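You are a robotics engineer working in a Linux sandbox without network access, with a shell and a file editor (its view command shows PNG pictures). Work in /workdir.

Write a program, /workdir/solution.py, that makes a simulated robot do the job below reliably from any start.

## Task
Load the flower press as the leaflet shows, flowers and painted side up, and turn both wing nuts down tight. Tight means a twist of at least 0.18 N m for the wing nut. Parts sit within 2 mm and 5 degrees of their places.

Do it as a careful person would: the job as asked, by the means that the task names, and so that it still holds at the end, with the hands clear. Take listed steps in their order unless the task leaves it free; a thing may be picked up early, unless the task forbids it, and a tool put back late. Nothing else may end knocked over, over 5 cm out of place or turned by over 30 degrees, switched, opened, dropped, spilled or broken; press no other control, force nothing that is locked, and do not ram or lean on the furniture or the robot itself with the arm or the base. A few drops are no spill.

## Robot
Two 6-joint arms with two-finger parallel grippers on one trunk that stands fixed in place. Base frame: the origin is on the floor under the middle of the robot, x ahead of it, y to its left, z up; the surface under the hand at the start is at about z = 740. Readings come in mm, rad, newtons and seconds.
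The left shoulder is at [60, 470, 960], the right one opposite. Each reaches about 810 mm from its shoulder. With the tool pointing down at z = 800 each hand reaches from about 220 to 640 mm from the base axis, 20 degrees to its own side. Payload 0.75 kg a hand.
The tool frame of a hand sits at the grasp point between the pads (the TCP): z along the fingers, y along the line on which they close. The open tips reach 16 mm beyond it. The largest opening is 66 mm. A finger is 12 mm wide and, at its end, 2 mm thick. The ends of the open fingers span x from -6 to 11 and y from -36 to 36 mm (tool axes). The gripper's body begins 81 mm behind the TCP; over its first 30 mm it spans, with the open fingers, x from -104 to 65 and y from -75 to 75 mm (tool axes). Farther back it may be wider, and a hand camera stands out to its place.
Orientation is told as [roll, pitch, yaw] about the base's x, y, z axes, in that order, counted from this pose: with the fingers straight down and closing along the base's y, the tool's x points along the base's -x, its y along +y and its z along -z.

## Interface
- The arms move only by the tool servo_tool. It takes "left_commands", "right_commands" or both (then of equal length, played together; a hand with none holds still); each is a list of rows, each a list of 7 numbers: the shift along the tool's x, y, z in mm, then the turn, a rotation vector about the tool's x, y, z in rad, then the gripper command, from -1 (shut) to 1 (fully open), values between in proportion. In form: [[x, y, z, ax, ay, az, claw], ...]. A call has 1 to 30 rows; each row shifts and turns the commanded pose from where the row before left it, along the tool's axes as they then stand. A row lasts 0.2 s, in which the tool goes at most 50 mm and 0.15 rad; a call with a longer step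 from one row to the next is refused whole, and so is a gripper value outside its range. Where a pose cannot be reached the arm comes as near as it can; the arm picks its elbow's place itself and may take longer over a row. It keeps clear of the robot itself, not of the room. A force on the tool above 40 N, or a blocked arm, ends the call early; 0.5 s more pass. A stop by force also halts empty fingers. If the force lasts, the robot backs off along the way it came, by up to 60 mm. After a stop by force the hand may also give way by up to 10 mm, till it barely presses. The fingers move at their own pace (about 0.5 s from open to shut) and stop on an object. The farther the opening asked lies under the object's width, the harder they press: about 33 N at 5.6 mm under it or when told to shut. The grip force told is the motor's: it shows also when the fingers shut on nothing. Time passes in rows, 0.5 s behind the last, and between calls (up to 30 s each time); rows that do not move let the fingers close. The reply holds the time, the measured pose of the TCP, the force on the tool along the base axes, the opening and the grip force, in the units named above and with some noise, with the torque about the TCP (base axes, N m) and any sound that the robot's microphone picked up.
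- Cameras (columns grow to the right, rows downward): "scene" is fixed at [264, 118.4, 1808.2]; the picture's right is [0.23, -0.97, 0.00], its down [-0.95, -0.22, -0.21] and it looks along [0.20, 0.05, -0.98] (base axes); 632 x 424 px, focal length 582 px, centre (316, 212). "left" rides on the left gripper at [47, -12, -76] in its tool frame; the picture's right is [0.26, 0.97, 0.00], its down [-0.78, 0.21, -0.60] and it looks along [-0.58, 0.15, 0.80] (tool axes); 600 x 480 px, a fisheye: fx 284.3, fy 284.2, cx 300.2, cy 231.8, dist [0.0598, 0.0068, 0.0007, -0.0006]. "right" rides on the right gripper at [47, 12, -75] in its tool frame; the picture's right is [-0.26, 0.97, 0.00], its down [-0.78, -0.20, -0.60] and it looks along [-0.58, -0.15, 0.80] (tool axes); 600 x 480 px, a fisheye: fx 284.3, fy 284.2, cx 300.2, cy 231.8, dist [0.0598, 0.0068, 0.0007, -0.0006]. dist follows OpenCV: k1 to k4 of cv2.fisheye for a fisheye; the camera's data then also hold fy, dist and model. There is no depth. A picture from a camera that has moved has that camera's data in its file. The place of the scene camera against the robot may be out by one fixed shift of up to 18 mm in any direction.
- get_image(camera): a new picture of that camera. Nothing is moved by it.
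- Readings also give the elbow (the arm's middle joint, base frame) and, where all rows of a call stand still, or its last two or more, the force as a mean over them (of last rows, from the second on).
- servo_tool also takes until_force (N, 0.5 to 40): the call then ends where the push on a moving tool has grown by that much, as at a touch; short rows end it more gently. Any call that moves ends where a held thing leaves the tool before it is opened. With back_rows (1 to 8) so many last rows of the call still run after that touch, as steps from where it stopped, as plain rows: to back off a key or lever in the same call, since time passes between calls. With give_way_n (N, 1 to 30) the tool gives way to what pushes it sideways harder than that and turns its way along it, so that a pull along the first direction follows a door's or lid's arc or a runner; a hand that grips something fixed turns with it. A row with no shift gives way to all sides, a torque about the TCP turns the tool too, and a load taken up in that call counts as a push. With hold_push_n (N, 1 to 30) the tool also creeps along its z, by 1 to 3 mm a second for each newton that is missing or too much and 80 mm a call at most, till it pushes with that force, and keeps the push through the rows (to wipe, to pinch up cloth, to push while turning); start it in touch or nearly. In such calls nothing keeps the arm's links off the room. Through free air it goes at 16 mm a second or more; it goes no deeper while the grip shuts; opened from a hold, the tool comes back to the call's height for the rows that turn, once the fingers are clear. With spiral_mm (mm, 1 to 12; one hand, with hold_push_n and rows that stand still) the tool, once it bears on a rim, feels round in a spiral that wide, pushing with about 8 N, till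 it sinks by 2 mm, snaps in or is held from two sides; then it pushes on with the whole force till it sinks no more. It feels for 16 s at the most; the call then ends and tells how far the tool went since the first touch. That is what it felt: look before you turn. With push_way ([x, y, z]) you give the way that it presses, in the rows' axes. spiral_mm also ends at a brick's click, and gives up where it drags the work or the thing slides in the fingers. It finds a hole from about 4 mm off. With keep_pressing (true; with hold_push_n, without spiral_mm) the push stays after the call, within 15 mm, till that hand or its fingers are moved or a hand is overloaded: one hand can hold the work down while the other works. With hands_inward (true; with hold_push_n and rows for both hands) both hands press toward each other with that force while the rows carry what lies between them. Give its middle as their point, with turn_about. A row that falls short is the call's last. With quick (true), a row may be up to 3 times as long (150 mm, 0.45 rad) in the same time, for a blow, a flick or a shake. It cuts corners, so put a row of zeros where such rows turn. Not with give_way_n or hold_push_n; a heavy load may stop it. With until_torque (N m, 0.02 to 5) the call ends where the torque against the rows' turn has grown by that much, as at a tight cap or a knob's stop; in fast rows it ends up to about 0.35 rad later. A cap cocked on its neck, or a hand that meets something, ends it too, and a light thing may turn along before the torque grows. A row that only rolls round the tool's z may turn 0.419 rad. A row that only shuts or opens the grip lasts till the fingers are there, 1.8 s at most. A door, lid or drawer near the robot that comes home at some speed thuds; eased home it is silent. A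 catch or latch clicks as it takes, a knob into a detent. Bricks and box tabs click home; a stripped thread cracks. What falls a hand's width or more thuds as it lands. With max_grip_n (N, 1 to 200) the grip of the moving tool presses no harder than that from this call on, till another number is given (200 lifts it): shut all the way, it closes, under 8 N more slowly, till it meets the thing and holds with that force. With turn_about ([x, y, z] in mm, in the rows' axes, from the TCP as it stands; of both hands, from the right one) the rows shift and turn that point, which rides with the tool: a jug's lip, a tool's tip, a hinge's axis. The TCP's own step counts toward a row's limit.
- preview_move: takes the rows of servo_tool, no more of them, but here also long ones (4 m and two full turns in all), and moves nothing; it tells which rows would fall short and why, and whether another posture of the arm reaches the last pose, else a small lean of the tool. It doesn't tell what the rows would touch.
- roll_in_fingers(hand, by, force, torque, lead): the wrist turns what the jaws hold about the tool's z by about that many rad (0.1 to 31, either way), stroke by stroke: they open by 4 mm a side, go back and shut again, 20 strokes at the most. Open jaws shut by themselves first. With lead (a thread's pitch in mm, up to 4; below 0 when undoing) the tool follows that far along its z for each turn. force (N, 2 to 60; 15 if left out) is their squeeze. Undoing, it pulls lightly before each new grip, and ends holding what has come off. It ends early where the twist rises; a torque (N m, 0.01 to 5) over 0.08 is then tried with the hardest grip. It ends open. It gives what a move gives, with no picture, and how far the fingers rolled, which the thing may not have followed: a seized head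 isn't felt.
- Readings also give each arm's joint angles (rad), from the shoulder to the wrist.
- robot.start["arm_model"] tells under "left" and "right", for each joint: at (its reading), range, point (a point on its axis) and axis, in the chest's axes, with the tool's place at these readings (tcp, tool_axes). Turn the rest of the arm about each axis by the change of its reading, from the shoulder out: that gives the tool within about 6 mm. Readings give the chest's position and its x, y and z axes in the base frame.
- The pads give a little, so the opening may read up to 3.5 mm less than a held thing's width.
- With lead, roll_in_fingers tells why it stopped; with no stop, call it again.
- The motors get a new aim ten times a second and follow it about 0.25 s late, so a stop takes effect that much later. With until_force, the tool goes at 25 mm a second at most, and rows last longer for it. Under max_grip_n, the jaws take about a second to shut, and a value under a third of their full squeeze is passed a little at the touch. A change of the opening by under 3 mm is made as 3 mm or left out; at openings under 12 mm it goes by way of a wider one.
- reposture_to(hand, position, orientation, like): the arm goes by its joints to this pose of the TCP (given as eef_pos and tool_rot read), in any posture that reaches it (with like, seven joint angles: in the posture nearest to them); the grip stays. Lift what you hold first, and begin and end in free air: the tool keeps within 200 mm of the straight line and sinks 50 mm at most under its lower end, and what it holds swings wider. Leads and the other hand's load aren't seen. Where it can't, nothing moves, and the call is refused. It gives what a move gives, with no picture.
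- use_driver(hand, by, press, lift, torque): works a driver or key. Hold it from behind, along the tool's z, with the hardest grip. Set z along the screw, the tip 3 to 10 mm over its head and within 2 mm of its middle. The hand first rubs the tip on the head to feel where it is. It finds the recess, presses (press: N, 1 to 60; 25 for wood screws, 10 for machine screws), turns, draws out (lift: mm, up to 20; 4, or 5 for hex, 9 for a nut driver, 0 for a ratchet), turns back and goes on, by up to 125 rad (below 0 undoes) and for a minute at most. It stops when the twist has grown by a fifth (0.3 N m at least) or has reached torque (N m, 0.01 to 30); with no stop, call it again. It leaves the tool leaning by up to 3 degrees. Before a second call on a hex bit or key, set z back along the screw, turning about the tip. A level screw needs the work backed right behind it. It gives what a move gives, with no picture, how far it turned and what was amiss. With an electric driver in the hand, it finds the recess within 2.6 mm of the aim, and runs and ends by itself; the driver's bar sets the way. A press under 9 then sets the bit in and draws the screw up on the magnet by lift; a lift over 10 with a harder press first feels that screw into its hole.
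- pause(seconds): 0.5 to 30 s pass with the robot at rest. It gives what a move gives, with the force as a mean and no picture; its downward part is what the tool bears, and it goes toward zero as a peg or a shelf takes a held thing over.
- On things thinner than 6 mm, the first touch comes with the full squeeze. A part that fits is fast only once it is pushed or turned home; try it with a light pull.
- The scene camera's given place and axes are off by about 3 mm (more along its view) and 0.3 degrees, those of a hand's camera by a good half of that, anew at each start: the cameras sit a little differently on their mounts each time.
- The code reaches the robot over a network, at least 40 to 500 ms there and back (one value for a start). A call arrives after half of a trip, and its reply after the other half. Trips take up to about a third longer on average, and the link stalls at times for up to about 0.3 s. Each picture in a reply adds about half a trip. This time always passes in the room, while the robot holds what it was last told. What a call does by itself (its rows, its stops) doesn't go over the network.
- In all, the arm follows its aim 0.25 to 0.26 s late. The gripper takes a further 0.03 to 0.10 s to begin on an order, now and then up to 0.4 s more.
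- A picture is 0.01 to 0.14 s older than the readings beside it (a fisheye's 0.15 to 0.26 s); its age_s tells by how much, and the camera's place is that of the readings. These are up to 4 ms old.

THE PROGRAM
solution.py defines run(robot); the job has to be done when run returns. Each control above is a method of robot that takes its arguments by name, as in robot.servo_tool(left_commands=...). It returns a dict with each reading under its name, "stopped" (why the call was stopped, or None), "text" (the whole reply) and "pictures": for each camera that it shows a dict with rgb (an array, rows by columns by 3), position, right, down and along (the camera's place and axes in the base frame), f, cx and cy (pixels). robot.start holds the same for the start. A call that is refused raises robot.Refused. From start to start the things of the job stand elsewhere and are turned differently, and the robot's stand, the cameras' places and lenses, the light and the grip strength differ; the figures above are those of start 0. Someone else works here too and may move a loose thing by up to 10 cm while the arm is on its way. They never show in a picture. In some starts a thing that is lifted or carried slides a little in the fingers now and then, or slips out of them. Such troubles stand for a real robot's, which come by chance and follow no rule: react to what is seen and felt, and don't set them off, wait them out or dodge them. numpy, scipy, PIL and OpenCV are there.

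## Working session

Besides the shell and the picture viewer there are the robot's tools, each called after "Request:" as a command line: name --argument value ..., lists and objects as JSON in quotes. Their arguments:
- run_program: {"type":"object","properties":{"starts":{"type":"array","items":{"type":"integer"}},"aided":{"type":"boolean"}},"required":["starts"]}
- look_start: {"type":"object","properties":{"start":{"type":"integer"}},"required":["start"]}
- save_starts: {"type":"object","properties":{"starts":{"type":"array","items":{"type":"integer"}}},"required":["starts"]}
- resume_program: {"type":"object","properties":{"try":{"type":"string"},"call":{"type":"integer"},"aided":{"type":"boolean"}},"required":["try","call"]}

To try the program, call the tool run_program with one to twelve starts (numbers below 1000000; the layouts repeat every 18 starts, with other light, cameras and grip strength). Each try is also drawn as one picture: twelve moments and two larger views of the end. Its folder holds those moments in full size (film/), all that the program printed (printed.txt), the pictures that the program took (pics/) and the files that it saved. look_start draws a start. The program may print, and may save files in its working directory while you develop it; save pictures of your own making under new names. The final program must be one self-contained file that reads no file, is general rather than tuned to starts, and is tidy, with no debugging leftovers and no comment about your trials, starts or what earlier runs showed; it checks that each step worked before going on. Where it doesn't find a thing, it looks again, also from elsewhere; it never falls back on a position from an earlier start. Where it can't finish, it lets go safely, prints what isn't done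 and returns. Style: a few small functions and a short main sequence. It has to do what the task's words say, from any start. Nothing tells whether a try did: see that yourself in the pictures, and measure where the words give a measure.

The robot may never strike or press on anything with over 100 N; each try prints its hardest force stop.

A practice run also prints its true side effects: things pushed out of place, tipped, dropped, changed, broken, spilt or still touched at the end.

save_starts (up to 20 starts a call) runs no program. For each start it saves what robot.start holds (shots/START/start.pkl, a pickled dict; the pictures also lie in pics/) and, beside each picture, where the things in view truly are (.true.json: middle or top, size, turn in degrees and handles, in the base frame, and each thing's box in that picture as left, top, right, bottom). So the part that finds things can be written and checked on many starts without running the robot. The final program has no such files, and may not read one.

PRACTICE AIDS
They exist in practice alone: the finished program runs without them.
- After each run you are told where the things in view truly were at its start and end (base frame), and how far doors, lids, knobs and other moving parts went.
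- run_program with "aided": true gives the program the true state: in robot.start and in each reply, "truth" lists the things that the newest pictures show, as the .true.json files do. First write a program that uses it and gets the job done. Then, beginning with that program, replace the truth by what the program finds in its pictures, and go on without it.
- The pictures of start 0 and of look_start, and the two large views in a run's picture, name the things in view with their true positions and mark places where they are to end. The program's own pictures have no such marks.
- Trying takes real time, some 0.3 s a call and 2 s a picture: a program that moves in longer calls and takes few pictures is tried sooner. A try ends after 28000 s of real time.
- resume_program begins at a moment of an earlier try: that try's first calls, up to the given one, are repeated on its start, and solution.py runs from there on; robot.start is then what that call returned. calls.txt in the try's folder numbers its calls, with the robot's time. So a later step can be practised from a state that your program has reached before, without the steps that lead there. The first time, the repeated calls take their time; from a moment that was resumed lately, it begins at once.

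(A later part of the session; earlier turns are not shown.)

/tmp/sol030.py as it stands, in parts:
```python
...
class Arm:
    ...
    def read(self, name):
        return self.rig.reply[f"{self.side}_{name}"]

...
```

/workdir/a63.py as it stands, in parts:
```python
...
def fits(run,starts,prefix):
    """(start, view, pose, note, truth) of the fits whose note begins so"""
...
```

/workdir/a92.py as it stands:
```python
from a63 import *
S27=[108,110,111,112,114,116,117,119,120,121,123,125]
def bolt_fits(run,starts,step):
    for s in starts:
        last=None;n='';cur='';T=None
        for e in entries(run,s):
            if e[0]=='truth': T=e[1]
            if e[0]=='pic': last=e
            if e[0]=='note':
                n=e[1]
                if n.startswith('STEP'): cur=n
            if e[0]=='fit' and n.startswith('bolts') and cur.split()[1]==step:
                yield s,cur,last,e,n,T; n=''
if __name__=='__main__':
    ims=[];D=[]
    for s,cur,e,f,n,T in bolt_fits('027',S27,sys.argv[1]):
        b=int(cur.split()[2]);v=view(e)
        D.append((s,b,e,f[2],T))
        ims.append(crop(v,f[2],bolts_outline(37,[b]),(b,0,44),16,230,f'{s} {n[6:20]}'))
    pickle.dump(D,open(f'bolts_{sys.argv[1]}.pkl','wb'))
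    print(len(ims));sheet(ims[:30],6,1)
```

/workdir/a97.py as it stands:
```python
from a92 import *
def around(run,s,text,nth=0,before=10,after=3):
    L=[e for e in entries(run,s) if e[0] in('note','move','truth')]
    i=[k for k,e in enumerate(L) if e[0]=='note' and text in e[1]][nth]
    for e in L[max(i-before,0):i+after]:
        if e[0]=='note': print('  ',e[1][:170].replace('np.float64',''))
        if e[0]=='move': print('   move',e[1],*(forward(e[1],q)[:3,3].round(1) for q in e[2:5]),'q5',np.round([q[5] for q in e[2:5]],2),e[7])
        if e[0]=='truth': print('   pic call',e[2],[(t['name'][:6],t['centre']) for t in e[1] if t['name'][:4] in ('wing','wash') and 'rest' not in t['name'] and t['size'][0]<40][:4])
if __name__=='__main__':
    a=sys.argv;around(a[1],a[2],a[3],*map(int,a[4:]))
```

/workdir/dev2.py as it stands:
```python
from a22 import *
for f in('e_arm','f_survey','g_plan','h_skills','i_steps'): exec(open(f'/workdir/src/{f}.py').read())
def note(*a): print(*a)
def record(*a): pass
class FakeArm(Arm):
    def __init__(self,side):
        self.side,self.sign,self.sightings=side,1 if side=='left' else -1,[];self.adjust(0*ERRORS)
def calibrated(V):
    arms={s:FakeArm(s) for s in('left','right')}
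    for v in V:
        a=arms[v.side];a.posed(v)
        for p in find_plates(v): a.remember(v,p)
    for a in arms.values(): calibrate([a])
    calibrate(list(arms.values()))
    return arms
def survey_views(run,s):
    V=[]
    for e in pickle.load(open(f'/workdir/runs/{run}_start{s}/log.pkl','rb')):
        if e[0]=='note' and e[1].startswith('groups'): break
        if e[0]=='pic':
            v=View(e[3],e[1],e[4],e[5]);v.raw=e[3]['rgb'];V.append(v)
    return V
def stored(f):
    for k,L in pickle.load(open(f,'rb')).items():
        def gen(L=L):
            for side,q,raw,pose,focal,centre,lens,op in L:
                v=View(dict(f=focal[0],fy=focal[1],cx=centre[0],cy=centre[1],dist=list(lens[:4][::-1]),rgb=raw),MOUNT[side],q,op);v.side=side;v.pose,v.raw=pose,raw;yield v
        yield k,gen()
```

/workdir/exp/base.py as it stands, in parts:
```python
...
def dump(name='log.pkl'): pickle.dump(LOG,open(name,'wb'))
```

```bash
cd /workdir && grep -n "STEP\|TROUBLE" runs/030_start133/notes.txt | cut -c1-100; sed -n 1,40p runs/030_start133/notes.txt | cut -c1-220
```

```text
1:STEP survey - t 0.0 call 0
10:STEP clear_site - t 223.7 call 93
33:TROUBLE the nut did not come up
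34:STEP clear_site - t 382.6 call 166
40:STEP bring_base - t 549.0 call 232
50:STEP add_layer pad t 625.3 call 263
64:STEP add_layer daisy t 686.1 call 298
78:STEP add_layer pad t 744.9 call 333
92:STEP add_layer violet t 809.0 call 365
106:STEP add_layer pad t 862.4 call 397
120:STEP add_layer fern t 929.1 call 436
134:STEP add_layer pad t 1001.1 call 475
148:STEP add_layer board t 1068.4 call 512
162:STEP add_washer -70 t 1140.9 call 551
180:STEP add_washer 70 t 1216.5 call 595
196:TROUBLE the washer did not go onto the press
207:STEP add_washer 70 t 1447.5 call 702
221:STEP start_nut -70 t 1507.7 call 734
239:TROUBLE the nut did not go onto the press
249:STEP start_nut -70 t 1738.6 call 834
266:TROUBLE the nut is not in the fingers
318:STEP start_nut -70 t 2556.1 call 1185
336:TROUBLE the wing nut is not on its bolt
385:STEP start_nut -70 t 3329.4 call 1514
413:TROUBLE the wing nut is not on its bolt
463:STEP start_nut -70 t 4139.5 call 1865
466:TROUBLE found no way to take a wing nut
516:STEP start_nut -70 t 4804.7 call 2158
519:TROUBLE found no way to take a wing nut
STEP survey - t 0.0 call 0
calibrated 19 6 [-0.4  0.  -0.1  0.1 -0.9 -1.5  0.8 -0.   0.8 -0.3  0.  -0.3 -0.1  0.   0.5 -0.1  0.3] [1.27 1.73 3.21]
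calibrated 16 4 [-0.3  0.1 -0.2  0.5  0.1 -0.2  0.2 -0.3 -0.2  0.7  0.4  0.2  0.1 -0.   0.   0.1  0. ] [ 1.52  2.33 12.6 ]
calibrated 39 8 [-0.3  0.  -0.1  0.1 -0.9 -1.5  0.8 -0.   0.7 -0.5  0.1 -0.2 -0.1  0.4  0.3 -0.2  0.2 -0.6  0.1 -0.2  0.5  0.1 -0.2  0.3 -0.3 -0.3  0.7  0.4  0.2  0.1 -0.4  0.   0.2  0.1] [ 1.45  2.18 15.37]
small [326.19 -41.   750.  ] [0.68, 0.56, 0.47] ('nut', array([330.77, -49.25, 746.68]), np.float64(0.01))
small [641.62 121.91 750.  ] [0.62, 0.39, 0.39] ('nut', array([644.23, 111.29, 747.09]), np.float64(-0.0))
small [592.44 169.   750.  ] [0.79, 0.53, 0.42] ('washer', array([590.3 , 168.81, 755.67]), np.float64(1.0))
small [470.87 165.98 750.  ] [0.83, 0.63, 0.52] ('washer', array([469.3 , 162.59, 755.8 ]), np.float64(1.0))
groups {} [('base', 0.9, 366.0, 103.0, 754.0), ('daisy', 0.95, 562.0, -133.0, 757.0), ('board', 0.92, 642.0, -347.0, 762.0), ('fern', 0.91, 556.0, -47.0, 755.0), ('pad', 0.9, 508.0, 310.0, 757.0), ('pad', 0.89, 569.0, -2
STEP clear_site - t 223.7 call 93
plan ('right', 'nut', array([331., -49., 747.]), 0, np.float64(2.7), array([ 385., -150.,  741.]))
refit nut [-0.01  0.33  0.01  7.98  4.88 -1.22] 0.69
refit nut [-0.04  0.11  0.35 -2.82 12.54 -1.21] 0.68
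at grasp [-0.83 -0.81  0.93  3.13 -1.66 -1.94]
in hand nut [ 0.37 -0.74  0.1  -0.18 37.52 -0.36] 0.79 32.6 [14.27  0.14 15.95]
in hand nut [ -0.19   0.05   0.11   2.12 -47.94  -4.4 ] 0.71 32.6 [13.83  0.13 16.62]
set down [ 1.13 -0.3   0.74  0.98 -1.4   1.  ]
small [ 383.81 -148.81  750.  ] [0.67] ('nut', array([ 384.29, -148.95,  740.12]), np.float64(1.0))
plan None
plan ('left', 'nut', array([644., 111., 747.]), 4, np.float64(6.2), array([ 271., -180.,  747.]))
refit nut [  0.11  -0.39   1.15 -29.36   2.05  -4.82] 0.69
refit nut [-0.16  0.77 -0.32 17.33 -6.95 -2.05] 0.61
at grasp [-0.81 -1.08  0.8   4.26 -6.41  1.17]
in hand nut [ 0.46  3.29 -1.12 -4.54  0.    0.4 ] 0.28 11.6 [ 4.96 -1.58 10.05]
in hand nut [-1.84  3.88  1.11 -1.01 -0.01 -3.9 ] 0.34 11.6 [ 2.64 -1.   12.26]
set down [-3.91 -0.93  1.45 -2.81 -0.54 -7.66]
small [ 279.5 -180.   750. ] [0.72, 0.48, 0.36] ('nut', array([ 274.41, -176.24,  746.8 ]), np.float64(-0.0))
plan ('right', 'nut', array([ 274., -176.,  747.]), 0, np.float64(2.7), array([ 280., -180.,  741.]))
refit nut [   0.17    0.95    0.34  -22.93   -2.57 -337.47] 0.62
refit nut [   0.23    0.21    0.03    8.14    3.42 -335.48] 0.61
at grasp [-1.28  0.6   0.09 -0.51  2.47 -0.08]
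stopped right stopped in row 3 (right hand): the held thing left the tool; the commanded pose is now the measured one []
TROUBLE the nut did not come up
STEP clear_site - t 382.6 call 166
small [590.3  168.81 750.  ] [0.76, 0.49, 0.45] ('washer', array([589.46, 168.55, 755.86]), np.float64(1.0))
small [469.3  162.59 750.  ] [0.85, 0.59, 0.43] ('washer', array([467.73, 163.49, 755.86]), np.float64(1.0))
small [ 384.22 -148.89  750.  ] [0.63] ('nut', array([ 384.4 , -148.75,  739.98]), np.float64(1.0))
small [ 282.86 -179.21  750.  ] [0.71] ('nut', array([ 279.74, -156.15,  740.04]), np.float64(1.0))
groups {} [('base', 0.9, 366.0, 104.0, 754.0), ('daisy', 0.95, 562.0, -133.0, 756.0), ('fern', 0.95, 556.0, -47.0, 755.0), ('board', 0.9, 639.0, -347.0, 763.0), ('pad', 0.89, 568.0, -217.0, 756.0), ('pad', 0.89, 554.0, 4
STEP bring_base - t 549.0 call 232
```

```bash
cd /workdir && sed -n 162,345p runs/030_start133/notes.txt | cut -c1-200 | sed 's/np.float64//g; s/array//g'
```

```text
STEP add_washer -70 t 1140.9 call 551
plan ('left', 'washer', ([468., 163., 756.]), 0.0, (3.3), ([273., -71., 798.]))
refit washer [-0.57 -0.28 -0.06  1.32 -3.82 -0.01] 0.88
refit washer [-0.21  0.31 -0.05  2.16 -3.16  0.1 ] 0.76
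at grasp [ 0.38  0.72  0.24  3.17  0.64 -4.24]
in hand washer [  0.23   0.78   0.04   0.95 -17.13   0.06] 0.83 17.0 [ 2.35  0.1  10.79]
press [-2.63 -0.96  0.1  -0.45  0.42 -2.71] 0.65
bolts [ 1.38 -0.18  0.01  0.03  0.12  0.05]
in hand washer [-0.02 -0.16 -0.01 -1.13 -5.41 -0.01] 0.68 17.0 [ 2.33 -0.06 10.79]
lined up 10 [ 0.37 -0.06] [3.49]
in hand washer [-0.51  0.02  0.07 -0.89 67.59 -0.23] 0.66 17.0 [ 1.81 -0.04 10.87]
SUNK washer [-0.84] 0.015 [-9.6, 21.0, 1.3]
in hand washer [ -0.83   0.39  -0.04  -1.52 -71.65   0.31] 0.6 16.7 [ 0.99  0.34 10.79]
SUNK washer [4.22] 0.026 [6.2, -14.4, 8.9]
press [0.76 0.19 0.13 0.24 0.15 3.84] 0.63
seated [-6.39  0.45 -0.26] 0.29 0.54
press [-3.64 -0.18  0.11 -0.53  0.41 -7.2 ] 0.57
seated [-7.67  3.4  -0.23] 0.77 1.0
STEP add_washer 70 t 1216.5 call 595
plan ('left', 'washer', ([589., 169., 756.]), 0.4444444444444444, (3.6), ([275.,  65., 798.]))
refit washer [-0.37 -0.98 -0.07  1.47 -4.88 -0.  ] 0.78
refit washer [-0.63  0.77  0.03  0.02  3.27  0.15] 0.71
at grasp [ 0.71  1.28  3.49 -4.97  0.28  2.34]
in hand washer [  0.52   1.16  -0.05  -1.   -17.81   0.07] 0.76 17.0 [ 2.37 -0.17  7.44]
press [ 3.5   0.5   0.23 -0.27  1.49  5.84] 0.68
bolts [ 1.07 -0.88 -0.   -0.03  0.02  0.03]
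in hand washer [-0.03  0.09  0.02 -1.26 -2.25  0.19] 0.74 17.0 [ 2.35 -0.08  7.46]
lined up 1 [0.25 0.06] [5.42]
in hand washer [ -1.47   0.32  -0.07   1.05 -44.95  -0.27] 0.52 17.0 [1.04 0.24 7.39]
SUNK washer [2.39] 0.015 [2.8, -3.8, 4.4]
in hand washer [ -0.06  -0.12  -0.01  -0.33 -14.62  -0.03] 0.52 17.0 [1.03 0.12 7.36]
SUNK washer [2.37] 0.026 [-3.6, 4.0, 6.5]
in hand washer [ 1.53 -0.34 -0.03 -1.65 54.37  0.41] 0.5 17.0 [ 2.37 -0.23  7.41]
SUNK washer [2.83] 0.036 [-1.8, 3.2, 12.1]
TROUBLE the washer did not go onto the press
in hand washer [ 0.06  0.12  0.02 -4.5  10.79  0.72] 0.76 17.0 [ 2.39 -0.13  7.44]
set down [-0.68  0.18  1.87 -0.23  0.12 -0.14]
press [ 0.93 -0.81  0.11  0.73 -0.01 -4.47] 0.66
nut [-2.7  2.7  6. ] 1.87 0.29
press [-0.11  0.81 -0.03  0.28  1.63 -8.93] 0.49
seated [ 5.8  -3.8   0.19] 0.21 0.17
small [590.35 169.06 750.  ] [0.77, 0.48, 0.44] ('washer', ([591.28, 168.2 , 755.77]), (1.0))
small [ 384.37 -148.71  750.  ] [0.65] ('nut', ([ 383.79, -148.4 ,  739.97]), (1.0))
small [ 279.7  -156.15  750.  ] [0.72] ('nut', ([ 278.88, -156.34,  740.13]), (1.0))
groups {} [('base', 0.86, 273.0, -0.0, 754.0), ('washer', 0.77, 591.0, 168.0, 756.0), ('nut', 0.65, 384.0, -148.0, 740.0), ('nut', 0.72, 279.0, -156.0, 740.0)]
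STEP add_washer 70 t 1447.5 call 702
plan ('left', 'washer', ([591., 168., 756.]), 0.4444444444444444, (3.1), ([274.,  70., 798.]))
refit washer [-0.33 -0.89 -0.08  1.22 -3.35  0.01] 0.79
refit washer [ 0.05 -0.34 -0.    3.42  2.14  0.34] 0.71
at grasp [ 0.3   0.9   0.48 -3.91  1.08 -1.95]
in hand washer [ -0.02   0.88  -0.05  -1.44 -24.73   0.15] 0.77 17.0 [ 2.18 -0.05 10.47]
press [-0.55 -0.94  0.21 -0.35  1.89  9.75] 0.67
bolts [ 1.   -0.05  0.    0.01  0.   -0.02]
in hand washer [-0.01  0.03  0.   -0.82 -0.45  0.12] 0.83 17.0 [ 2.17 -0.02 10.47]
lined up 2 [0.07 0.29] [5.72]
in hand washer [-0.63  0.7   0.13  3.56 90.39 -0.6 ] 0.5 17.0 [ 1.5   0.68 10.63]
SUNK washer [5.65] 0.015 [-0.8, 2.5, 2.1]
press [-0.1   0.02  0.31  0.82  1.88 10.59] 0.64
seated [ 1.07 -0.06 -0.28] 0.83 1.0
STEP start_nut -70 t 1507.7 call 734
plan ('right', 'nut', ([ 384., -148.,  740.]), 0, (0.0), ([275., -70., 802.]))
plan ('right', 'nut', ([ 384., -148.,  740.]), 0, (0.0), ([275., -70., 802.]))
refit nut [-0.25  0.05 -0.    2.48  1.25 -2.61] 0.66
refit nut [-0.51 -0.09 -0.04 -3.18  1.05  7.66] 0.62
at grasp [ 0.82  0.1  -0.17  4.43 -1.96 -0.5 ]
in hand nut [ 0.35  0.38 -0.07 -1.12 -7.75  0.03] 0.77 32.6 [-0.52  0.4  23.07]
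press [-0.02  0.64 -0.04  0.95  0.53 -4.68] 0.76
seated [-5.48 -0.07  0.35] 0.4 0.58
bolts [-5.4  -0.07  0.35 -0.    0.01  0.  ]
in hand nut [-0.17 -0.2  -0.   -3.43 16.29 -0.08] 0.72 32.6 [-0.5   0.24 23.12]
lined up 1 [0.11 0.22] [5.55]
in hand nut [ 0.08  0.06 -0.05 -1.23 -4.75  0.05] 0.72 32.6 [-0.48  0.31 23.05]
SUNK nut [-0.41] 0.015 [2.4, 6.3, 7.3]
in hand nut [  0.29   0.1   -0.28   1.95 -20.86   0.22] 0.72 32.6 [-0.44  0.39 22.71]
SUNK nut [-0.74] 0.026 [-0.7, -1.1, 8.7]
in hand nut [  0.23   0.05  -0.29   6.18 -15.37   0.27] 0.72 32.6 [-0.39  0.36 22.37]
SUNK nut [-0.79] 0.036 [-5.9, -10.8, 9.9]
TROUBLE the nut did not go onto the press
in hand nut [-0.2   0.02 -0.14  4.16 33.14 -0.01] 0.74 32.6 [-0.21  0.33 22.32]
set down [ 0.17 -1.01  0.34 -5.3   1.54 -7.32]
press [ 1.08 -0.83  0.22  0.24 -0.38 -2.77] 0.7
nut [-3.1  2.3 -0.1] 2.68 0.3
press [-0.51  0.49  0.24  0.16  2.06 -1.45] 0.59
nut [-0.7 -4.4 -0.2] 2.52 0.29
small [ 384.33 -148.89  750.  ] [0.64] ('nut', ([ 384.48, -147.89,  740.05]), (1.0))
small [ 278.85 -156.36  750.  ] [0.71] ('nut', ([ 279.17, -156.22,  739.99]), (1.0))
groups {} [('base', 0.87, 274.0, 1.0, 754.0), ('nut', 0.64, 384.0, -148.0, 740.0), ('nut', 0.71, 279.0, -156.0, 740.0)]
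STEP start_nut -70 t 1738.6 call 834
plan ('right', 'nut', ([ 384., -148.,  740.]), 0, (0.1), ([274., -69., 802.]))
plan ('right', 'nut', ([ 384., -148.,  740.]), 0, (0.1), ([274., -69., 802.]))
refit nut [0.01 0.06 0.01 2.63 3.85 1.99] 0.71
refit nut [-0.37 -0.15  0.02 -1.83 -1.55  3.9 ] 0.65
at grasp [-0.04  0.35  0.38 -1.08  0.34  0.45]
in hand nut [ 0.17  0.75 -0.06 -2.36 -7.26 -0.02] 0.74 32.6 [ 0.11  0.41 22.55]
press [-0.47 -0.21  0.44  0.44 -2.01 -1.48] 0.76
seated [-5.86  0.35  0.13] 0.33 0.62
bolts [-5.7   0.38  0.13 -0.   -0.   -0.  ]
in hand nut [ 0.19 -0.04 -0.27  4.02 -8.24  0.06] 0.73 32.6 [ 0.21  0.32 22.26]
lined up 3 [-0.1   0.22] [4.46]
in hand nut [-0.1   0.   -0.04 -1.9  16.    0.03] 0.69 32.6 [ 0.29  0.35 22.25]
SUNK nut [-1.28] 0.015 [-2.2, -3.6, 3.6]
in hand nut [-0.07 -0.08 -0.08 -2.68 22.21  0.05] 0.72 32.6 [ 0.47  0.3  22.21]
SUNK nut [-1.22] 0.026 [0.3, -0.1, 12.1]
in hand nut [  -1.48    2.62    0.01  -16.08 -592.67   56.91] 0.33 15.6 [-6.94  2.79 19.17]
TROUBLE the nut is not in the fingers
press [ 2.23 -0.32 -0.03  1.06  0.89 -2.16] 0.76
nut [ 3.9 -4.5  6.2] 3.07 0.34
press [-1.41 -1.28  0.16 -0.34  2.01  3.65] 0.77
nut [-4.9  1.7  3. ] -2.84 0.26
small [ 384.77 -148.03  750.  ] [] None
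small [ 279.15 -156.18  750.  ] [0.73] ('nut', ([ 278.62, -156.39,  739.97]), (1.0))
small [276.62 -61.97 801.  ] [] None
small [275.36  58.02 801.  ] [] None
small [275.99  -1.98 801.  ] [] None
small [258.24 111.71 750.  ] [] None
small [ 249.35 -122.68  750.  ] [] None
groups {'nut': 1} [('base', 0.91, 276.0, -2.0, 754.0), ('nut', 0.73, 279.0, -156.0, 740.0)]
press [ 0.48  1.2  -0.06  1.3   1.02 -4.84] 0.75
nut [ 4.5 -4.6  6. ] 3.07 0.31
press [-0.52 -1.22  0.23 -0.6   2.43  5.7 ] 0.78
nut [-5.5  3.   5.9] -2.86 0.26
small [ 384.77 -148.03  750.  ] [] None
small [276.69 -62.02 801.  ] [] None
small [275.33  57.97 801.  ] [] None
small [276.01  -2.03 801.  ] [] None
small [258.24 111.71 750.  ] [] None
small [ 249.35 -122.68  750.  ] [] None
small [ 279.55 -108.06  750.  ] [] None
small [280.7   93.99 750.  ] [0.0, 0.0] None
small [ 602.08 -106.94  750.  ] [] None
small [ 477.05 -128.06  750.  ] [] None
small [475.89 312.27 750.  ] [] None
small [601.35 311.89 750.  ] [] None
small [686.99 276.55 750.  ] [] None
groups {'nut': 1} [('nut', 0.73, 279.0, -156.0, 740.0), ('base', 0.91, 276.0, -2.0, 754.0)]
press [ 0.14  1.16  0.04  1.02 -0.04 -4.27] 0.76
nut [ 4.5 -4.8  6. ] 3.07 0.29
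press [-0.92 -1.02  0.43 -0.23  3.92  4.34] 0.76
nut [-4.9  1.4  3.1] -2.86 0.24
small [ 384.77 -148.03  750.  ] [] None
small [276.57 -62.8  801.  ] [0.18] None
small [275.19  57.19 801.  ] [] None
small [275.88  -2.81 801.  ] [] None
small [ 239.42 -129.48  750.  ] [] None
small [258.24 111.71 750.  ] [] None
small [236.67 -40.31 750.  ] [] None
small [ 265.89 -107.25  750.  ] [] None
small [271.    94.89 750.  ] [0.0, 0.0] None
small [217.92  59.69 750.  ] [] None
small [ 602.08 -106.94  750.  ] [] None
small [385.14  -3.74 750.  ] [] None
small [ 477.05 -128.06  750.  ] [] None
small [475.89 312.27 750.  ] [] None
small [233.26 112.42 750.  ] [] None
small [601.35 311.89 750.  ] [] None
groups {'nut': 1} [('nut', 0.73, 279.0, -156.0, 740.0), ('base', 0.91, 276.0, -3.0, 754.0)]
STEP start_nut -70 t 2556.1 call 1185
plan ('right', 'nut', ([ 279., -156.,  740.]), 0, (0.4), ([277., -73., 802.]))
plan ('right', 'nut', ([ 279., -156.,  740.]), 0, (0.6), ([277., -73., 802.]))
refit nut [-0.05  0.04  0.04  1.17  0.04 -0.4 ] 0.78
refit nut [ 0.17  0.15 -0.01 -0.7  -4.94 -1.03] 0.76
at grasp [ 0.57 -0.18 -0.5   3.11  1.1  -1.2 ]
in hand nut [ -0.03   0.05  -0.35  -3.87 -11.89   0.01] 0.76 32.6 [-0.78  0.35 23.11]
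press [ 0.65  1.16  0.38  0.69 -1.69 -4.82] 0.74
seated [-6.34  6.46  0.2 ] 0.31 0.79
bolts [-6.17  6.6   0.2   0.02  0.   -0.  ]
in hand nut [ 0.03  0.21 -0.15  7.12  6.98  0.02] 0.73 32.6 [-0.67  0.47 22.98]
lined up 0 [-0.2   0.03] [3.21]
in hand nut [  0.26  -0.14  -0.26  -0.89 -14.68  -0.01] 0.74 32.6 [-0.59  0.35 22.68]
SUNK nut [3.56] 0.015 [-0.2, 1.0, 0.9]
   started t 2607.8 lag [18.  2.] q5 2.5 Tz 0.0 w 32.6 27.1  
FOOT [-72.29   1.42  41.3 ] [([276.0, -15.0, 771.0], 93.0), ([265.0, -81.0, 803.0], 10.0)]
press [-7.09 -9.15 -0.    0.33 -0.31 35.63] 0.6
nut [1.9 3.9 6.1] -2.05 0.3
TROUBLE the wing nut is not on its bolt
press [ 0.42 -0.43 -0.   -0.3   0.44 -4.03] 0.64
nut [1.2 4.3 6. ] 3.01 0.29
press [-2.05  0.15  0.49  0.8   0.39  0.35] 0.66
nut [-5.9  1.1  3.5] 3.12 0.38
small [280.02 -76.48 801.  ] [0.69] ('nut', ([266.32, -80.71, 791.03]), (1.0))
small [274.87  43.41 801.  ] [] None
small [277.44 -16.53 801.  ] [] None
small [251.87  95.16 750.  ] [] None
small [ 248.98 -134.01  750.  ] [] None
```

```bash
cd /workdir && python show.py 030 133 'STEP add_washer -70' 0 '[3,4,5,6,7,8]' 100 60 500 420 1.0 3 && python a97.py 030 133 'SUNK washer' 0 40 22
```

```text
   STEP add_washer -70 t 1140.9 call 551
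   plan ('left', 'washer', array([468., 163., 756.]), 0.0, (3.3), array([273., -71., 798.]))
   move right [272.9 -22.6 850.7] [272.9 -22.5 878.6] [273.  -23.1 879.6] q5 [-0.43 -0.43 -0.44] [4.3, 10.0, 1.0]
   move right [273.  -23.1 879.6] [ 329.7 -469.5  979.8] [ 328.1 -469.   981.7] q5 [-0.44  0.02  0.02] [-6.3, 1.8, -2.6]
   move left [322.7 469.4 979.6] [467.7 168.8 849.3] [466.  168.8 847.9] q5 [ 0.07 -0.88 -0.88] [-10.1, 6.8, -2.9]
   move left [466.  168.8 847.9] [467.8 168.9 821.1] [468.6 167.6 822.3] q5 [-0.88 -0.88 -0.88] [1.7, -1.9, -0.5]
   pic call 557 [('washer', [586.0, 172.0, 755.0]), ('washer', [465.0, 165.0, 755.0]), ('wing n', [278.0, -156.0, 749.0]), ('wing n', [382.0, -148.0, 749.0])]
   refit washer [-0.57 -0.28 -0.06  1.32 -3.82 -0.01] 0.88
   move left [468.6 167.6 822.3] [468.5 169.5 784.1] [469.3 167.2 784.5] q5 [-0.88 -0.88 -0.87] [8.0, -6.3, -1.6]
   pic call 559 [('washer', [586.0, 172.0, 755.0]), ('washer', [465.0, 165.0, 755.0]), ('wing n', [278.0, -156.0, 749.0]), ('wing n', [382.0, -148.0, 749.0])]
   refit washer [-0.21  0.31 -0.05  2.16 -3.16  0.1 ] 0.76
   move left [469.3 167.2 784.5] [468.8 169.3 766.1] [468.2 169.9 765.8] q5 [-0.87 -0.87 -0.88] [-3.6, 3.1, -0.3]
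   at grasp [ 0.38  0.72  0.24  3.17  0.64 -4.24]
   move left [468.3 169.7 766. ] [468.2 169.6 796. ] [467.  170.5 790.8] q5 [-0.88 -0.88 -0.87] [0.7, 0.0, -3.0]
   pic call 563 [('washer', [586.0, 172.0, 755.0]), ('washer', [463.0, 166.0, 780.0]), ('wing n', [278.0, -156.0, 749.0]), ('wing n', [382.0, -148.0, 749.0])]
   in hand washer [  0.23   0.78   0.04   0.95 -17.13   0.06] 0.83 17.0 [ 2.35  0.1  10.79]
   move left [467.  170.5 790.8] [466.8 170.3 849.3] [465.6 171.5 846.6] q5 [-0.87 -0.88 -0.87] [3.2, -2.4, -1.6]
   move left [465.6 171.5 846.6] [276.6 -63.3 857.3] [275.9 -64.6 858.3] q5 [-0.87 -1.9  -1.89] [5.4, -12.6, 0.6]
   pic call 566 [('washer', [586.0, 172.0, 755.0]), ('washer', [271.0, -72.0, 848.0]), ('wing n', [278.0, -156.0, 749.0]), ('wing n', [382.0, -148.0, 749.0])]
   press [-2.63 -0.96  0.1  -0.45  0.42 -2.71] 0.65
   bolts [ 1.38 -0.18  0.01  0.03  0.12  0.05]
   move left [275.9 -64.6 858.3] [277.  -65.1 848. ] [276.9 -65.5 852.1] q5 [-1.89 -1.89 -1.89] [-10.3, 22.1, -3.2]
   move left [276.9 -65.5 852.1] [277.1 -65.1 824.4] [277.  -64.4 823.2] q5 [-1.89 -1.89 -1.89] [-2.4, 5.8, -1.1]
   pic call 569 [('washer', [586.0, 172.0, 755.0]), ('washer', [272.0, -72.0, 813.0]), ('wing n', [278.0, -156.0, 749.0]), ('wing n', [382.0, -148.0, 749.0])]
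   in hand washer [-0.02 -0.16 -0.01 -1.13 -5.41 -0.01] 0.68 17.0 [ 2.33 -0.06 10.79]
   move left [277.  -64.4 823.2] [277.6 -66.2 818.2] [277.5 -67.4 817.8] q5 [-1.89 -1.89 -1.89] [5.6, -14.8, 0.5]
   move left [277.5 -67.4 817.8] [277.5 -66.1 817.8] [277.2 -66.8 817.7] q5 [-1.89 -1.89 -1.89] [-1.5, 4.4, -1.7]
   move left [277.2 -66.8 817.7] [277.5 -66.1 817.7] [278.7 -65.8 818.1] q5 [-1.89 -1.89 -1.89] [-1.9, 5.9, -2.8]
   move left [278.7 -65.8 818.1] [277.6 -66.2 818.1] [277.2 -66.3 818.3] q5 [-1.89 -1.89 -1.89] [6.8, -16.2, 0.4]
   move left [277.2 -66.3 818.3] [277.6 -66.3 818.3] [277.2 -66.1 818.2] q5 [-1.89 -1.89 -1.89] [6.2, -13.6, 0.0]
   move left [277.2 -66.1 818.2] [277.6 -66.2 818.2] [278.5 -65.8 818.3] q5 [-1.89 -1.89 -1.89] [-0.3, 1.9, -0.1]
   move left [278.5 -65.8 818.3] [277.6 -66.2 818.3] [278.5 -65.9 818.4] q5 [-1.89 -1.89 -1.89] [0.9, -1.7, -0.3]
   move left [278.5 -65.9 818.4] [277.6 -66.3 818.4] [277.  -66.6 818.6] q5 [-1.89 -1.89 -1.89] [3.4, -8.4, 0.8]
   move left [277.  -66.6 818.6] [277.6 -66.3 818.6] [277.9 -66.  816.5] q5 [-1.89 -1.89 -1.89] [8.9, -20.5, 0.6]
   move left [277.9 -66.  816.5] [277.4 -65.8 816.5] [277.4 -64.5 816.4] q5 [-1.89 -1.89 -1.89] [1.9, -6.5, -0.1]
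   move left [277.4 -64.5 816.4] [277.4 -65.8 816.4] [277.7 -65.7 815.8] q5 [-1.89 -1.89 -1.89] [5.3, -11.7, -1.0]
   lined up 10 [ 0.37 -0.06] [3.49]
   move left [277.7 -65.7 815.8] [276.1 -61.9 800.3] [277.2 -64.4 813.3] q5 [-1.89 -1.89 -1.89] [-9.6, 21.0, 1.3]
   pic call 582 [('washer', [586.0, 172.0, 755.0]), ('washer', [272.0, -72.0, 803.0]), ('wing n', [278.0, -156.0, 749.0]), ('wing n', [382.0, -148.0, 749.0])]
   in hand washer [-0.51  0.02  0.07 -0.89 67.59 -0.23] 0.66 17.0 [ 1.81 -0.04 10.87]
   SUNK washer [-0.84] 0.015 [-9.6, 21.0, 1.3]
   move left [277.2 -64.4 813.3] [275.5 -60.3 794. ] [277.1 -65.3 808.2] q5 [-1.89 -1.89 -1.89] [6.2, -14.4, 8.9]
   pic call 584 [('washer', [586.0, 172.0, 755.0]), ('washer', [272.0, -73.0, 800.0]), ('wing n', [278.0, -156.0, 749.0]), ('wing n', [382.0, -148.0, 749.0])]
   in hand washer [ -0.83   0.39  -0.04  -1.52 -71.65   0.31] 0.6 16.7 [ 0.99  0.34 10.79]
   SUNK washer [4.22] 0.026 [6.2, -14.4, 8.9]
   move left [277.1 -65.3 808.2] [277.1 -65.3 806.8] [277.4 -65.7 808.9] q5 [-1.89 -1.89 -1.89] [-3.5, 8.3, -2.4]
   move left [277.4 -65.6 809. ] [277.7 -64.8 859. ] [276.8 -64.6 856.8] q5 [-1.89 -1.89 -1.89] [-2.6, 6.8, -3.2]
   pic call 588 [('washer', [586.0, 172.0, 755.0]), ('washer', [269.0, -84.0, 791.0]), ('wing n', [278.0, -156.0, 749.0]), ('wing n', [382.0, -148.0, 749.0])]
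   press [0.76 0.19 0.13 0.24 0.15 3.84] 0.63
   seated [-6.39  0.45 -0.26] 0.29 0.54
   move left [276.9 -64.4 859.2] [277.  -65.4 828. ] [278.  -66.5 831.9] q5 [-1.89 -1.89 -1.89] [-8.5, 21.4, -3.4]
   move left [278.  -66.5 831.9] [277.  -65.4 828. ] [277.  -64.5 826.8] q5 [-1.89 -1.89 -1.89] [-6.7, 18.2, -3.9]
   move left [277.  -64.5 826.8] [277.1 -65.3 806. ] [276.7 -65.2 807.3] q5 [-1.89 -1.89 -1.89] [-7.3, 14.8, -2.4]
   move left [276.7 -65.  807.5] [277.2 -64.3 857.5] [276.3 -62.9 855.8] q5 [-1.89 -1.89 -1.89] [-6.0, 11.5, -4.4]
   pic call 595 [('washer', [586.0, 172.0, 755.0]), ('washer', [268.0, -83.0, 791.0]), ('wing n', [278.0, -156.0, 749.0]), ('wing n', [382.0, -148.0, 749.0])]
   press [-3.64 -0.18  0.11 -0.53  0.41 -7.2 ] 0.57
   seated [-7.67  3.4  -0.23] 0.77 1.0
   STEP add_washer 70 t 1216.5 call 595
   plan ('left', 'washer', array([589., 169., 756.]), 0.4444444444444444, (3.6), array([275.,  65., 798.]))
   move left [276.5 -63.1 856.3] [578.5 170.8 848.9] [576.2 171.3 844.8] q5 [-1.89 -0.83 -0.84] [-1.7, -0.1, -2.6]
   move left [576.2 171.3 844.8] [578.6 170.9 820.2] [578.4 170.7 821.3] q5 [-0.84 -0.85 -0.84] [-11.3, 6.4, -2.3]
   pic call 599 [('washer', [586.0, 172.0, 755.0]), ('washer', [268.0, -83.0, 791.0]), ('wing n', [278.0, -156.0, 749.0]), ('wing n', [382.0, -148.0, 749.0])]
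```

View /workdir/pics/m.png

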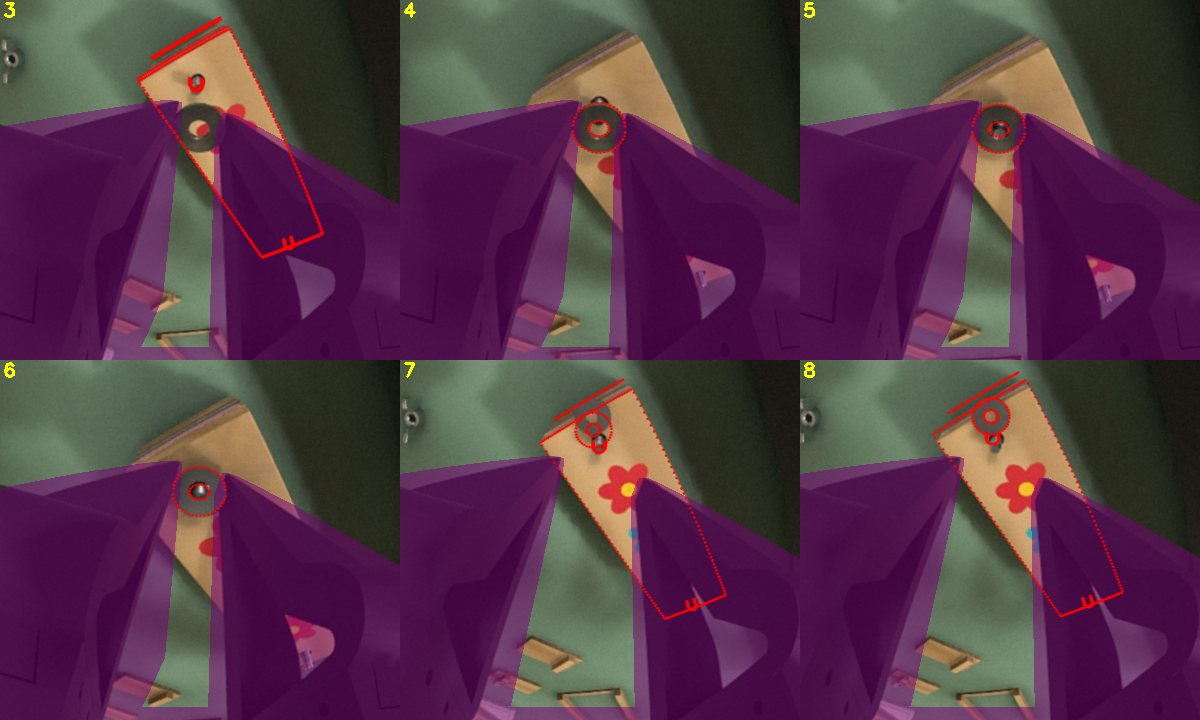

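```bash
cd /workdir; cat a63.py | head -40; cat > a111.py <<'E'
from a92 import *
S30=[126,127,129,131,132,133,135,136,139,140,142,143]
if __name__=='__main__':
  D=[]
  for s in S30:
    R=[]
    for s_,e,f,n,T in fits('030',[s],'press'):
        b=[t for t in T if 'base' in t['name']]
        if not b or f[1]<37: continue
        p=f[2]; d=p[:2,3]-np.array(b[0]['centre'][:2]); 
        R.append((d[0],d[1],float(n.split()[-1]),(e[6][:3,3]-p[:3,3]).round()))
        D.append((s,e,f,n,T))
    A=np.array([r[:3] for r in R]);m=np.median(A[:,:2],0)
    print(s,len(A),m.round(1),'along errs',np.sort((A[:,1]-m[1]).round(1))[[0,1,2,-3,-2,-1]],'minmatch',np.sort(A[:,2])[:3])
  pickle.dump(D,open('press30.pkl','wb'))
E
python a111.py; grep -h "^seated" runs/030_*/notes.txt | awk '{print}' | sed 's/[][]//g' | awk '{printf "%.1f/%s/%s ", sqrt($2*$2+$3*$3), $5, $6} END{print ""}'
```

```text
from show import *
def fits(run,starts,prefix):
    """(start, view, pose, note, truth) of the fits whose note begins so"""
    for s in starts:
        last=None;n=None
        for e in entries(run,s):
            if e[0]=='truth': T=e[1]
            if e[0]=='pic': last=e
            if e[0]=='note': n=e[1]
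            if e[0]=='fit' and n.startswith(prefix): yield s,last,e,n,T
def crop(v,pose,outline,centre,mm=28,px=190,label='',dots=True):
    c=v.pixels(pose,[centre])[0];d=norm(place(pose,centre)-v.pose[:3,3]);z=px/(2*mm*284/d)
    A=np.array([[z,0,px/2-z*c[0]],[0,z,px/2-z*c[1]]]);im=cv2.warpAffine(v.raw,A,(px,px),flags=cv2.INTER_CUBIC)
    if dots:
        for p in v.pixels(pose,outline((inv(pose)@v.pose)[:3,3])[:,:3]): 
            x,y=np.round(A@[*p,1]).astype(int)
            if 0<=x<px and 0<=y<px: im[y,x]=(255,0,0)
    cv2.putText(im,label,(2,12),0,.4,(255,255,0),1);return im
ALL=[0,1,2,4,5,6,7,10,14]
if __name__=='__main__':
    import re
    ims=[]
    for s,e,f,n,T in fits('026',ALL,sys.argv[1]):
        m=float(re.search(r'\] (\d\.\d+)',n).group(1))
        if eval(sys.argv[2]): ims.append(crop(view(e),f[2],OUTLINES[f[1]],(0,0,9 if f[1]=='nut' else 0),28 if f[1]=='nut' else 16,200,f'{s} {m}'))
    print(len(ims));sheet(ims[:42],7,1)
126 19 [ 0.4 -0.5] along errs [-1.1 -0.8 -0.6  0.7  0.7  0.8] minmatch [0.55 0.56 0.6 ]
127 19 [-4.   1.5] along errs [-1.2 -0.8 -0.6  0.6  0.6  5.2] minmatch [0.55 0.55 0.58]
129 19 [4.6 2.1] along errs [-6.8 -1.8 -1.1  1.   1.   3.8] minmatch [0.52 0.56 0.56]
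131 15 [-6.8 -0.3] along errs [-0.8 -0.6 -0.6  0.6  0.6  0.8] minmatch [0.53 0.63 0.64]
132 18 [ 2.6 -1. ] along errs [-0.9 -0.4 -0.3  0.5  0.6  0.7] minmatch [0.58 0.6  0.64]
133 41 [ 1.3 -0.6] along errs [-4.7 -3.1 -1.3  1.1  1.1  2. ] minmatch [0.49 0.57 0.57]
1.9/0.79/1.0 1.2/0.83/1.0 1.8/0.83/1.0 1.7/0.83/1.0 1.4/0.83/1.0 1.5/0.83/1.0 1.3/0.83/1.0 1.6/0.83/1.0 1.5/0.83/1.0 0.5/0.83/1.0 0.7/0.83/1.0 0.8/0.83/1.0 1.0/0.83/1.0 0.7/0.83/1.0 0.9/0.83/1.0 0.8/0.83/1.0 0.8/0.83/1.0 1.3/0.83/1.0 0.9/0.83/1.0 6.4/0.29/0.54 8.4/0.77/1.0 6.9/0.21/0.17 1.1/0.83/1.0 5.5/0.4/0.58 5.9/0.33/0.62 9.1/0.31/0.79 5.8/0.33/0.71 0.8/0.81/1.0 0.9/0.83/1.0 0.8/0.83/1.0 0.6/0.83/1.0 1.2/0.83/1.0 1.3/0.83/1.0 1.4/0.83/1.0 0.9/0.83/1.0 5.8/0.27/0.25 7.3/0.21/0.17 6.1/0.19/0.21 6.0/0.23/0.25 6.1/0.25/0.21 5.9/0.25/0.25 6.3/0.25/0.21 5.7/0.23/0.29 5.5/0.25/0.21 0.5/0.83/1.0 6.2/0.21/0.21 6.0/0.31/0.25 1.0/0.83/1.0 0.2/0.83/1.0 1.2/0.83/1.0 1.8/0.83/1.0 2.3/0.83/1.0 2.0/0.83/1.0 3.3/0.83/1.0 0.9/0.83/1.0 1.4/0.83/1.0 0.9/0.83/1.0 1.1/0.83/1.0 Traceback (most recent call last):
  File "/workdir/a111.py", line 13, in <module>
    A=np.array([r[:3] for r in R]);m=np.median(A[:,:2],0)
                                               ~^^^^^^
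IndexError: too many indices for array: array is 1-dimensional, but 2 were indexed
```

```bash
cd /workdir && cat > a112.py <<'E'
import re,glob,sys
for d in sorted(glob.glob(f'runs/{sys.argv[1]}_start*')):
    L=open(d+'/notes.txt').read().replace('np.float64','').replace('array','').split('\n')
    for i,l in enumerate(L):
        if l.startswith('plan') and "'nut'" in l and L[i+1].startswith('refit'):
            z=float(re.search(r'\[([^\]]*)\]',l).group(1).split(',')[2])
            if z<742: continue
            rolls=[];out=[]
            for m in L[i+1:i+12]:
                if m.startswith('refit'): rolls.append(round(float(re.search(r'\[([^\]]*)\]',m).group(1).split()[5])))
                elif m.startswith('at grasp'): out.append('g'+str(re.search(r'\[([^\]]*)\]',m).group(1).split()[:3]).replace("'",''))
                elif m.startswith('in hand'): out.append(' '.join(m.split(']')[1].split()[:2]))
                elif m.startswith('TROUBLE'): out.append(m);break
                elif m.startswith('width'): out.append(m)
                elif m.startswith('small'): out.append('-> '+m[-8:]);break
            print(d[-3:],l[5:50],rolls,*out)
E
python a112.py 030
```

```text
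126 ('right', 'nut', ([301.,  -2., 747.]), 0, (1. [0, 0] g[-1.2, 0.66, 0.38] 0.77 32.7 0.63 32.7 -> , (1.0))
126 ('left', 'nut', ([429.,  67., 747.]), 0, (3.1 [0, -1] g[1., -0.97, 0.47] 0.81 32.7 0.69 32.7 -> , (1.0))
127 ('left', 'nut', ([297.,  67., 747.]), 0, (3.2 [2, -2] g[0.13, -1.19, -0.55] 0.43 32.3 0.49 32.3 -> , (1.0))
127 ('right', 'nut', ([341., -81., 747.]), 0, (2. [-3, -4] g[0.37, 0.23, 0.8] 0.57 32.6 0.68 32.6 -> , (1.0))
129 ('left', 'nut', ([318., 204., 747.]), 0, (1.8 [-3, -3] g[-0.34, 0.02, -0.34] 0.65 32.8 0.68 32.8 -> , (1.0))
129 ('left', 'nut', ([399., 256., 747.]), 0, (2.2 [2, 2] g[-0.32, -1.75, 0.91] 0.56 32.8 0.61 32.8 -> 42] None
131 ('left', 'nut', ([288., 271., 747.]), 0, (2.3 [-1, 2] g[-0.34, 0.41, 0.22] 0.81 32.8 0.74 32.8 -> , (1.0))
131 ('right', 'nut', ([524., -98., 747.]), 0, (1. [1, 2] g[-0.82, 1.28, 0.76] 0.73 32.8 0.73 32.8 -> , (0.0))
131 ('right', 'nut', ([ 300., -283.,  747.]), 0,  [-340, -339] g[0.22, -0.25, 0.5] 0.74 31.6 0.71 31.6 -> , (1.0))
132 ('left', 'nut', ([404.,  93., 747.]), 0, (3.1 [335, 0] g[-0.57, 0.71, 1.61] 0.57 32.5 0.49 32.5 -> , (1.0))
132 ('left', 'nut', ([387.,  -6., 747.]), 0, (1.7 [-2, 7] g[0.21, 1.94, -0.3] 0.77 32.5 0.76 32.5 -> , (1.0))
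133 ('right', 'nut', ([331., -49., 747.]), 0, (2. [-1, -1] g[-0.83, -0.81, 0.93] 0.79 32.6 0.71 32.6 -> , (1.0))
133 ('left', 'nut', ([644., 111., 747.]), 4, (6.2 [-5, -2] g[-0.81, -1.08, 0.8] 0.28 11.6 0.34 11.6 ->  (-0.0))
133 ('right', 'nut', ([ 274., -176.,  747.]), 0,  [-337, -335] g[-1.28, 0.6, 0.09] TROUBLE the nut did not come up
133 ('right', 'nut', ([266., -81., 791.]), 0, (-4 [6, 5] g[-0.21, 0.3, -0.34] 0.76 32.6 0.65 32.6 -> , (1.0))
135 ('left', 'nut', ([392., 133., 747.]), 0, (3.0 [1, 1] g[-0.21, 0.49, 0.84] 0.73 32.8 0.78 32.8 -> , (1.0))
136 ('right', 'nut', ([253.,  37., 747.]), 0, (1. [-1, 1] g[-1.4, -1.56, 0.23] 0.65 32.8 0.62 32.8 -> , (1.0))
136 ('left', 'nut', ([260., 220., 747.]), 0, (0.2 [1, -6] g[-0.2, -0.6, 0.65] 0.64 32.8 0.65 32.8 -> , (0.0))
136 ('left', 'nut', ([276., 308., 747.]), 0, (2.7 [341, 338] g[-0.94, -1.43, 0.13] TROUBLE the nut did not come up
136 ('left', 'nut', ([258., 292., 747.]), 0, (0.3 [339, 335] g[-0.93, -1.51, 0.2] 0.64 31.7 0.68 31.7 ->  (-0.0))
136 ('left', 'nut', ([273., 309., 747.]), 0, (2.8 [339, 340] g[-0.47, 0.17, 0.55] 0.62 31.7 0.56 31.7 -> , (1.0))
139 ('left', 'nut', ([300.,  99., 747.]), 0, (1.7 [2, 0] g[-0.71, -0.38, -0.44] 0.61 32.6 0.62 32.6 -> , (1.0))
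139 ('left', 'nut', ([401., 282., 747.]), 0, (2.5 [0, 0] g[-0.72, -0.07, -0.02] 0.85 32.6 0.68 32.6 -> , (1.0))
140 ('left', 'nut', ([688., 238., 746.]), 4, (6.6 [7, 3] g[-0.47, -0.62, 1.2] 0.51 9.9 0.51 9.9 ->  (-0.0))
140 ('left', 'nut', ([346., 225., 747.]), 0, (2.3 [-338, -334] g[-1.25, -0.3, -0.32] TROUBLE the nut did not come up
140 ('left', 'nut', ([656., 132., 747.]), 4, (6.2 [-3, -5] g[-0.56, 0.1, 1.86] width 15.6 TROUBLE the fingers missed the nut
140 ('left', 'nut', ([658., 131., 747.]), 4, (6.4 [-333, -336] g[0.06, -1.31, 0.07] 0.29 11.9 0.38 11.9 ->  (-0.0))
140 ('left', 'nut', ([319., 326., 747.]), 0, (0.1 [-347, -345] g[-0.65, -0.48, -0.2] width 1.1 TROUBLE the fingers missed the nut
142 ('right', 'nut', ([266., -73., 747.]), 0, (2. [-1, 10] TROUBLE the nut is not where it was
142 ('left', 'nut', ([331., -84., 747.]), 0, (1.7 [-1, 0] g[0.17, -0.46, 0.57] 0.66 32.8 0.69 32.8 -> , (1.0))
142 ('right', 'nut', ([276.,   9., 747.]), 0, (3. [330, 324] g[-0.35, -1.28, -0.98] 0.6 31.6 TROUBLE the arm was stopped on its way
142 ('right', 'nut', ([ 342., -107.,  750.]), 0,  [2, 7] g[-0.86, 0.71, -0.12] 0.75 32.8 0.7 32.8 -> , (1.0))
142 ('right', 'nut', ([ 316., -185.,  747.]), 0,  [338, 332] g[-1.47, -0.78, 0.59] 0.46 2.3 TROUBLE the nut is not in the fingers
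143 ('left', 'nut', ([331.,  -5., 747.]), 0, (3.7 [1, 6] g[0.95, -0.52, -0.24] 0.65 32.6 0.59 32.6 -> , (1.0))
143 ('left', 'nut', ([608., 124., 747.]), 0, (2.2 [1, 2] g[-0.74, 0.14, 1.81] 0.62 32.6 0.64 32.6 ->  (0.01))
143 ('left', 'nut', ([309., 340., 747.]), 0, (3.3 [340, 341] g[-0.37, -0.37, 0.25] 0.64 31.7 0.7 31.7 -> , (1.0))
143 ('left', 'nut', ([278., -24., 793.]), 0, (-4. [-4, -1] g[-0.39, -1.01, 0.08] 0.76 32.6 TROUBLE the arm was stopped on its way
```

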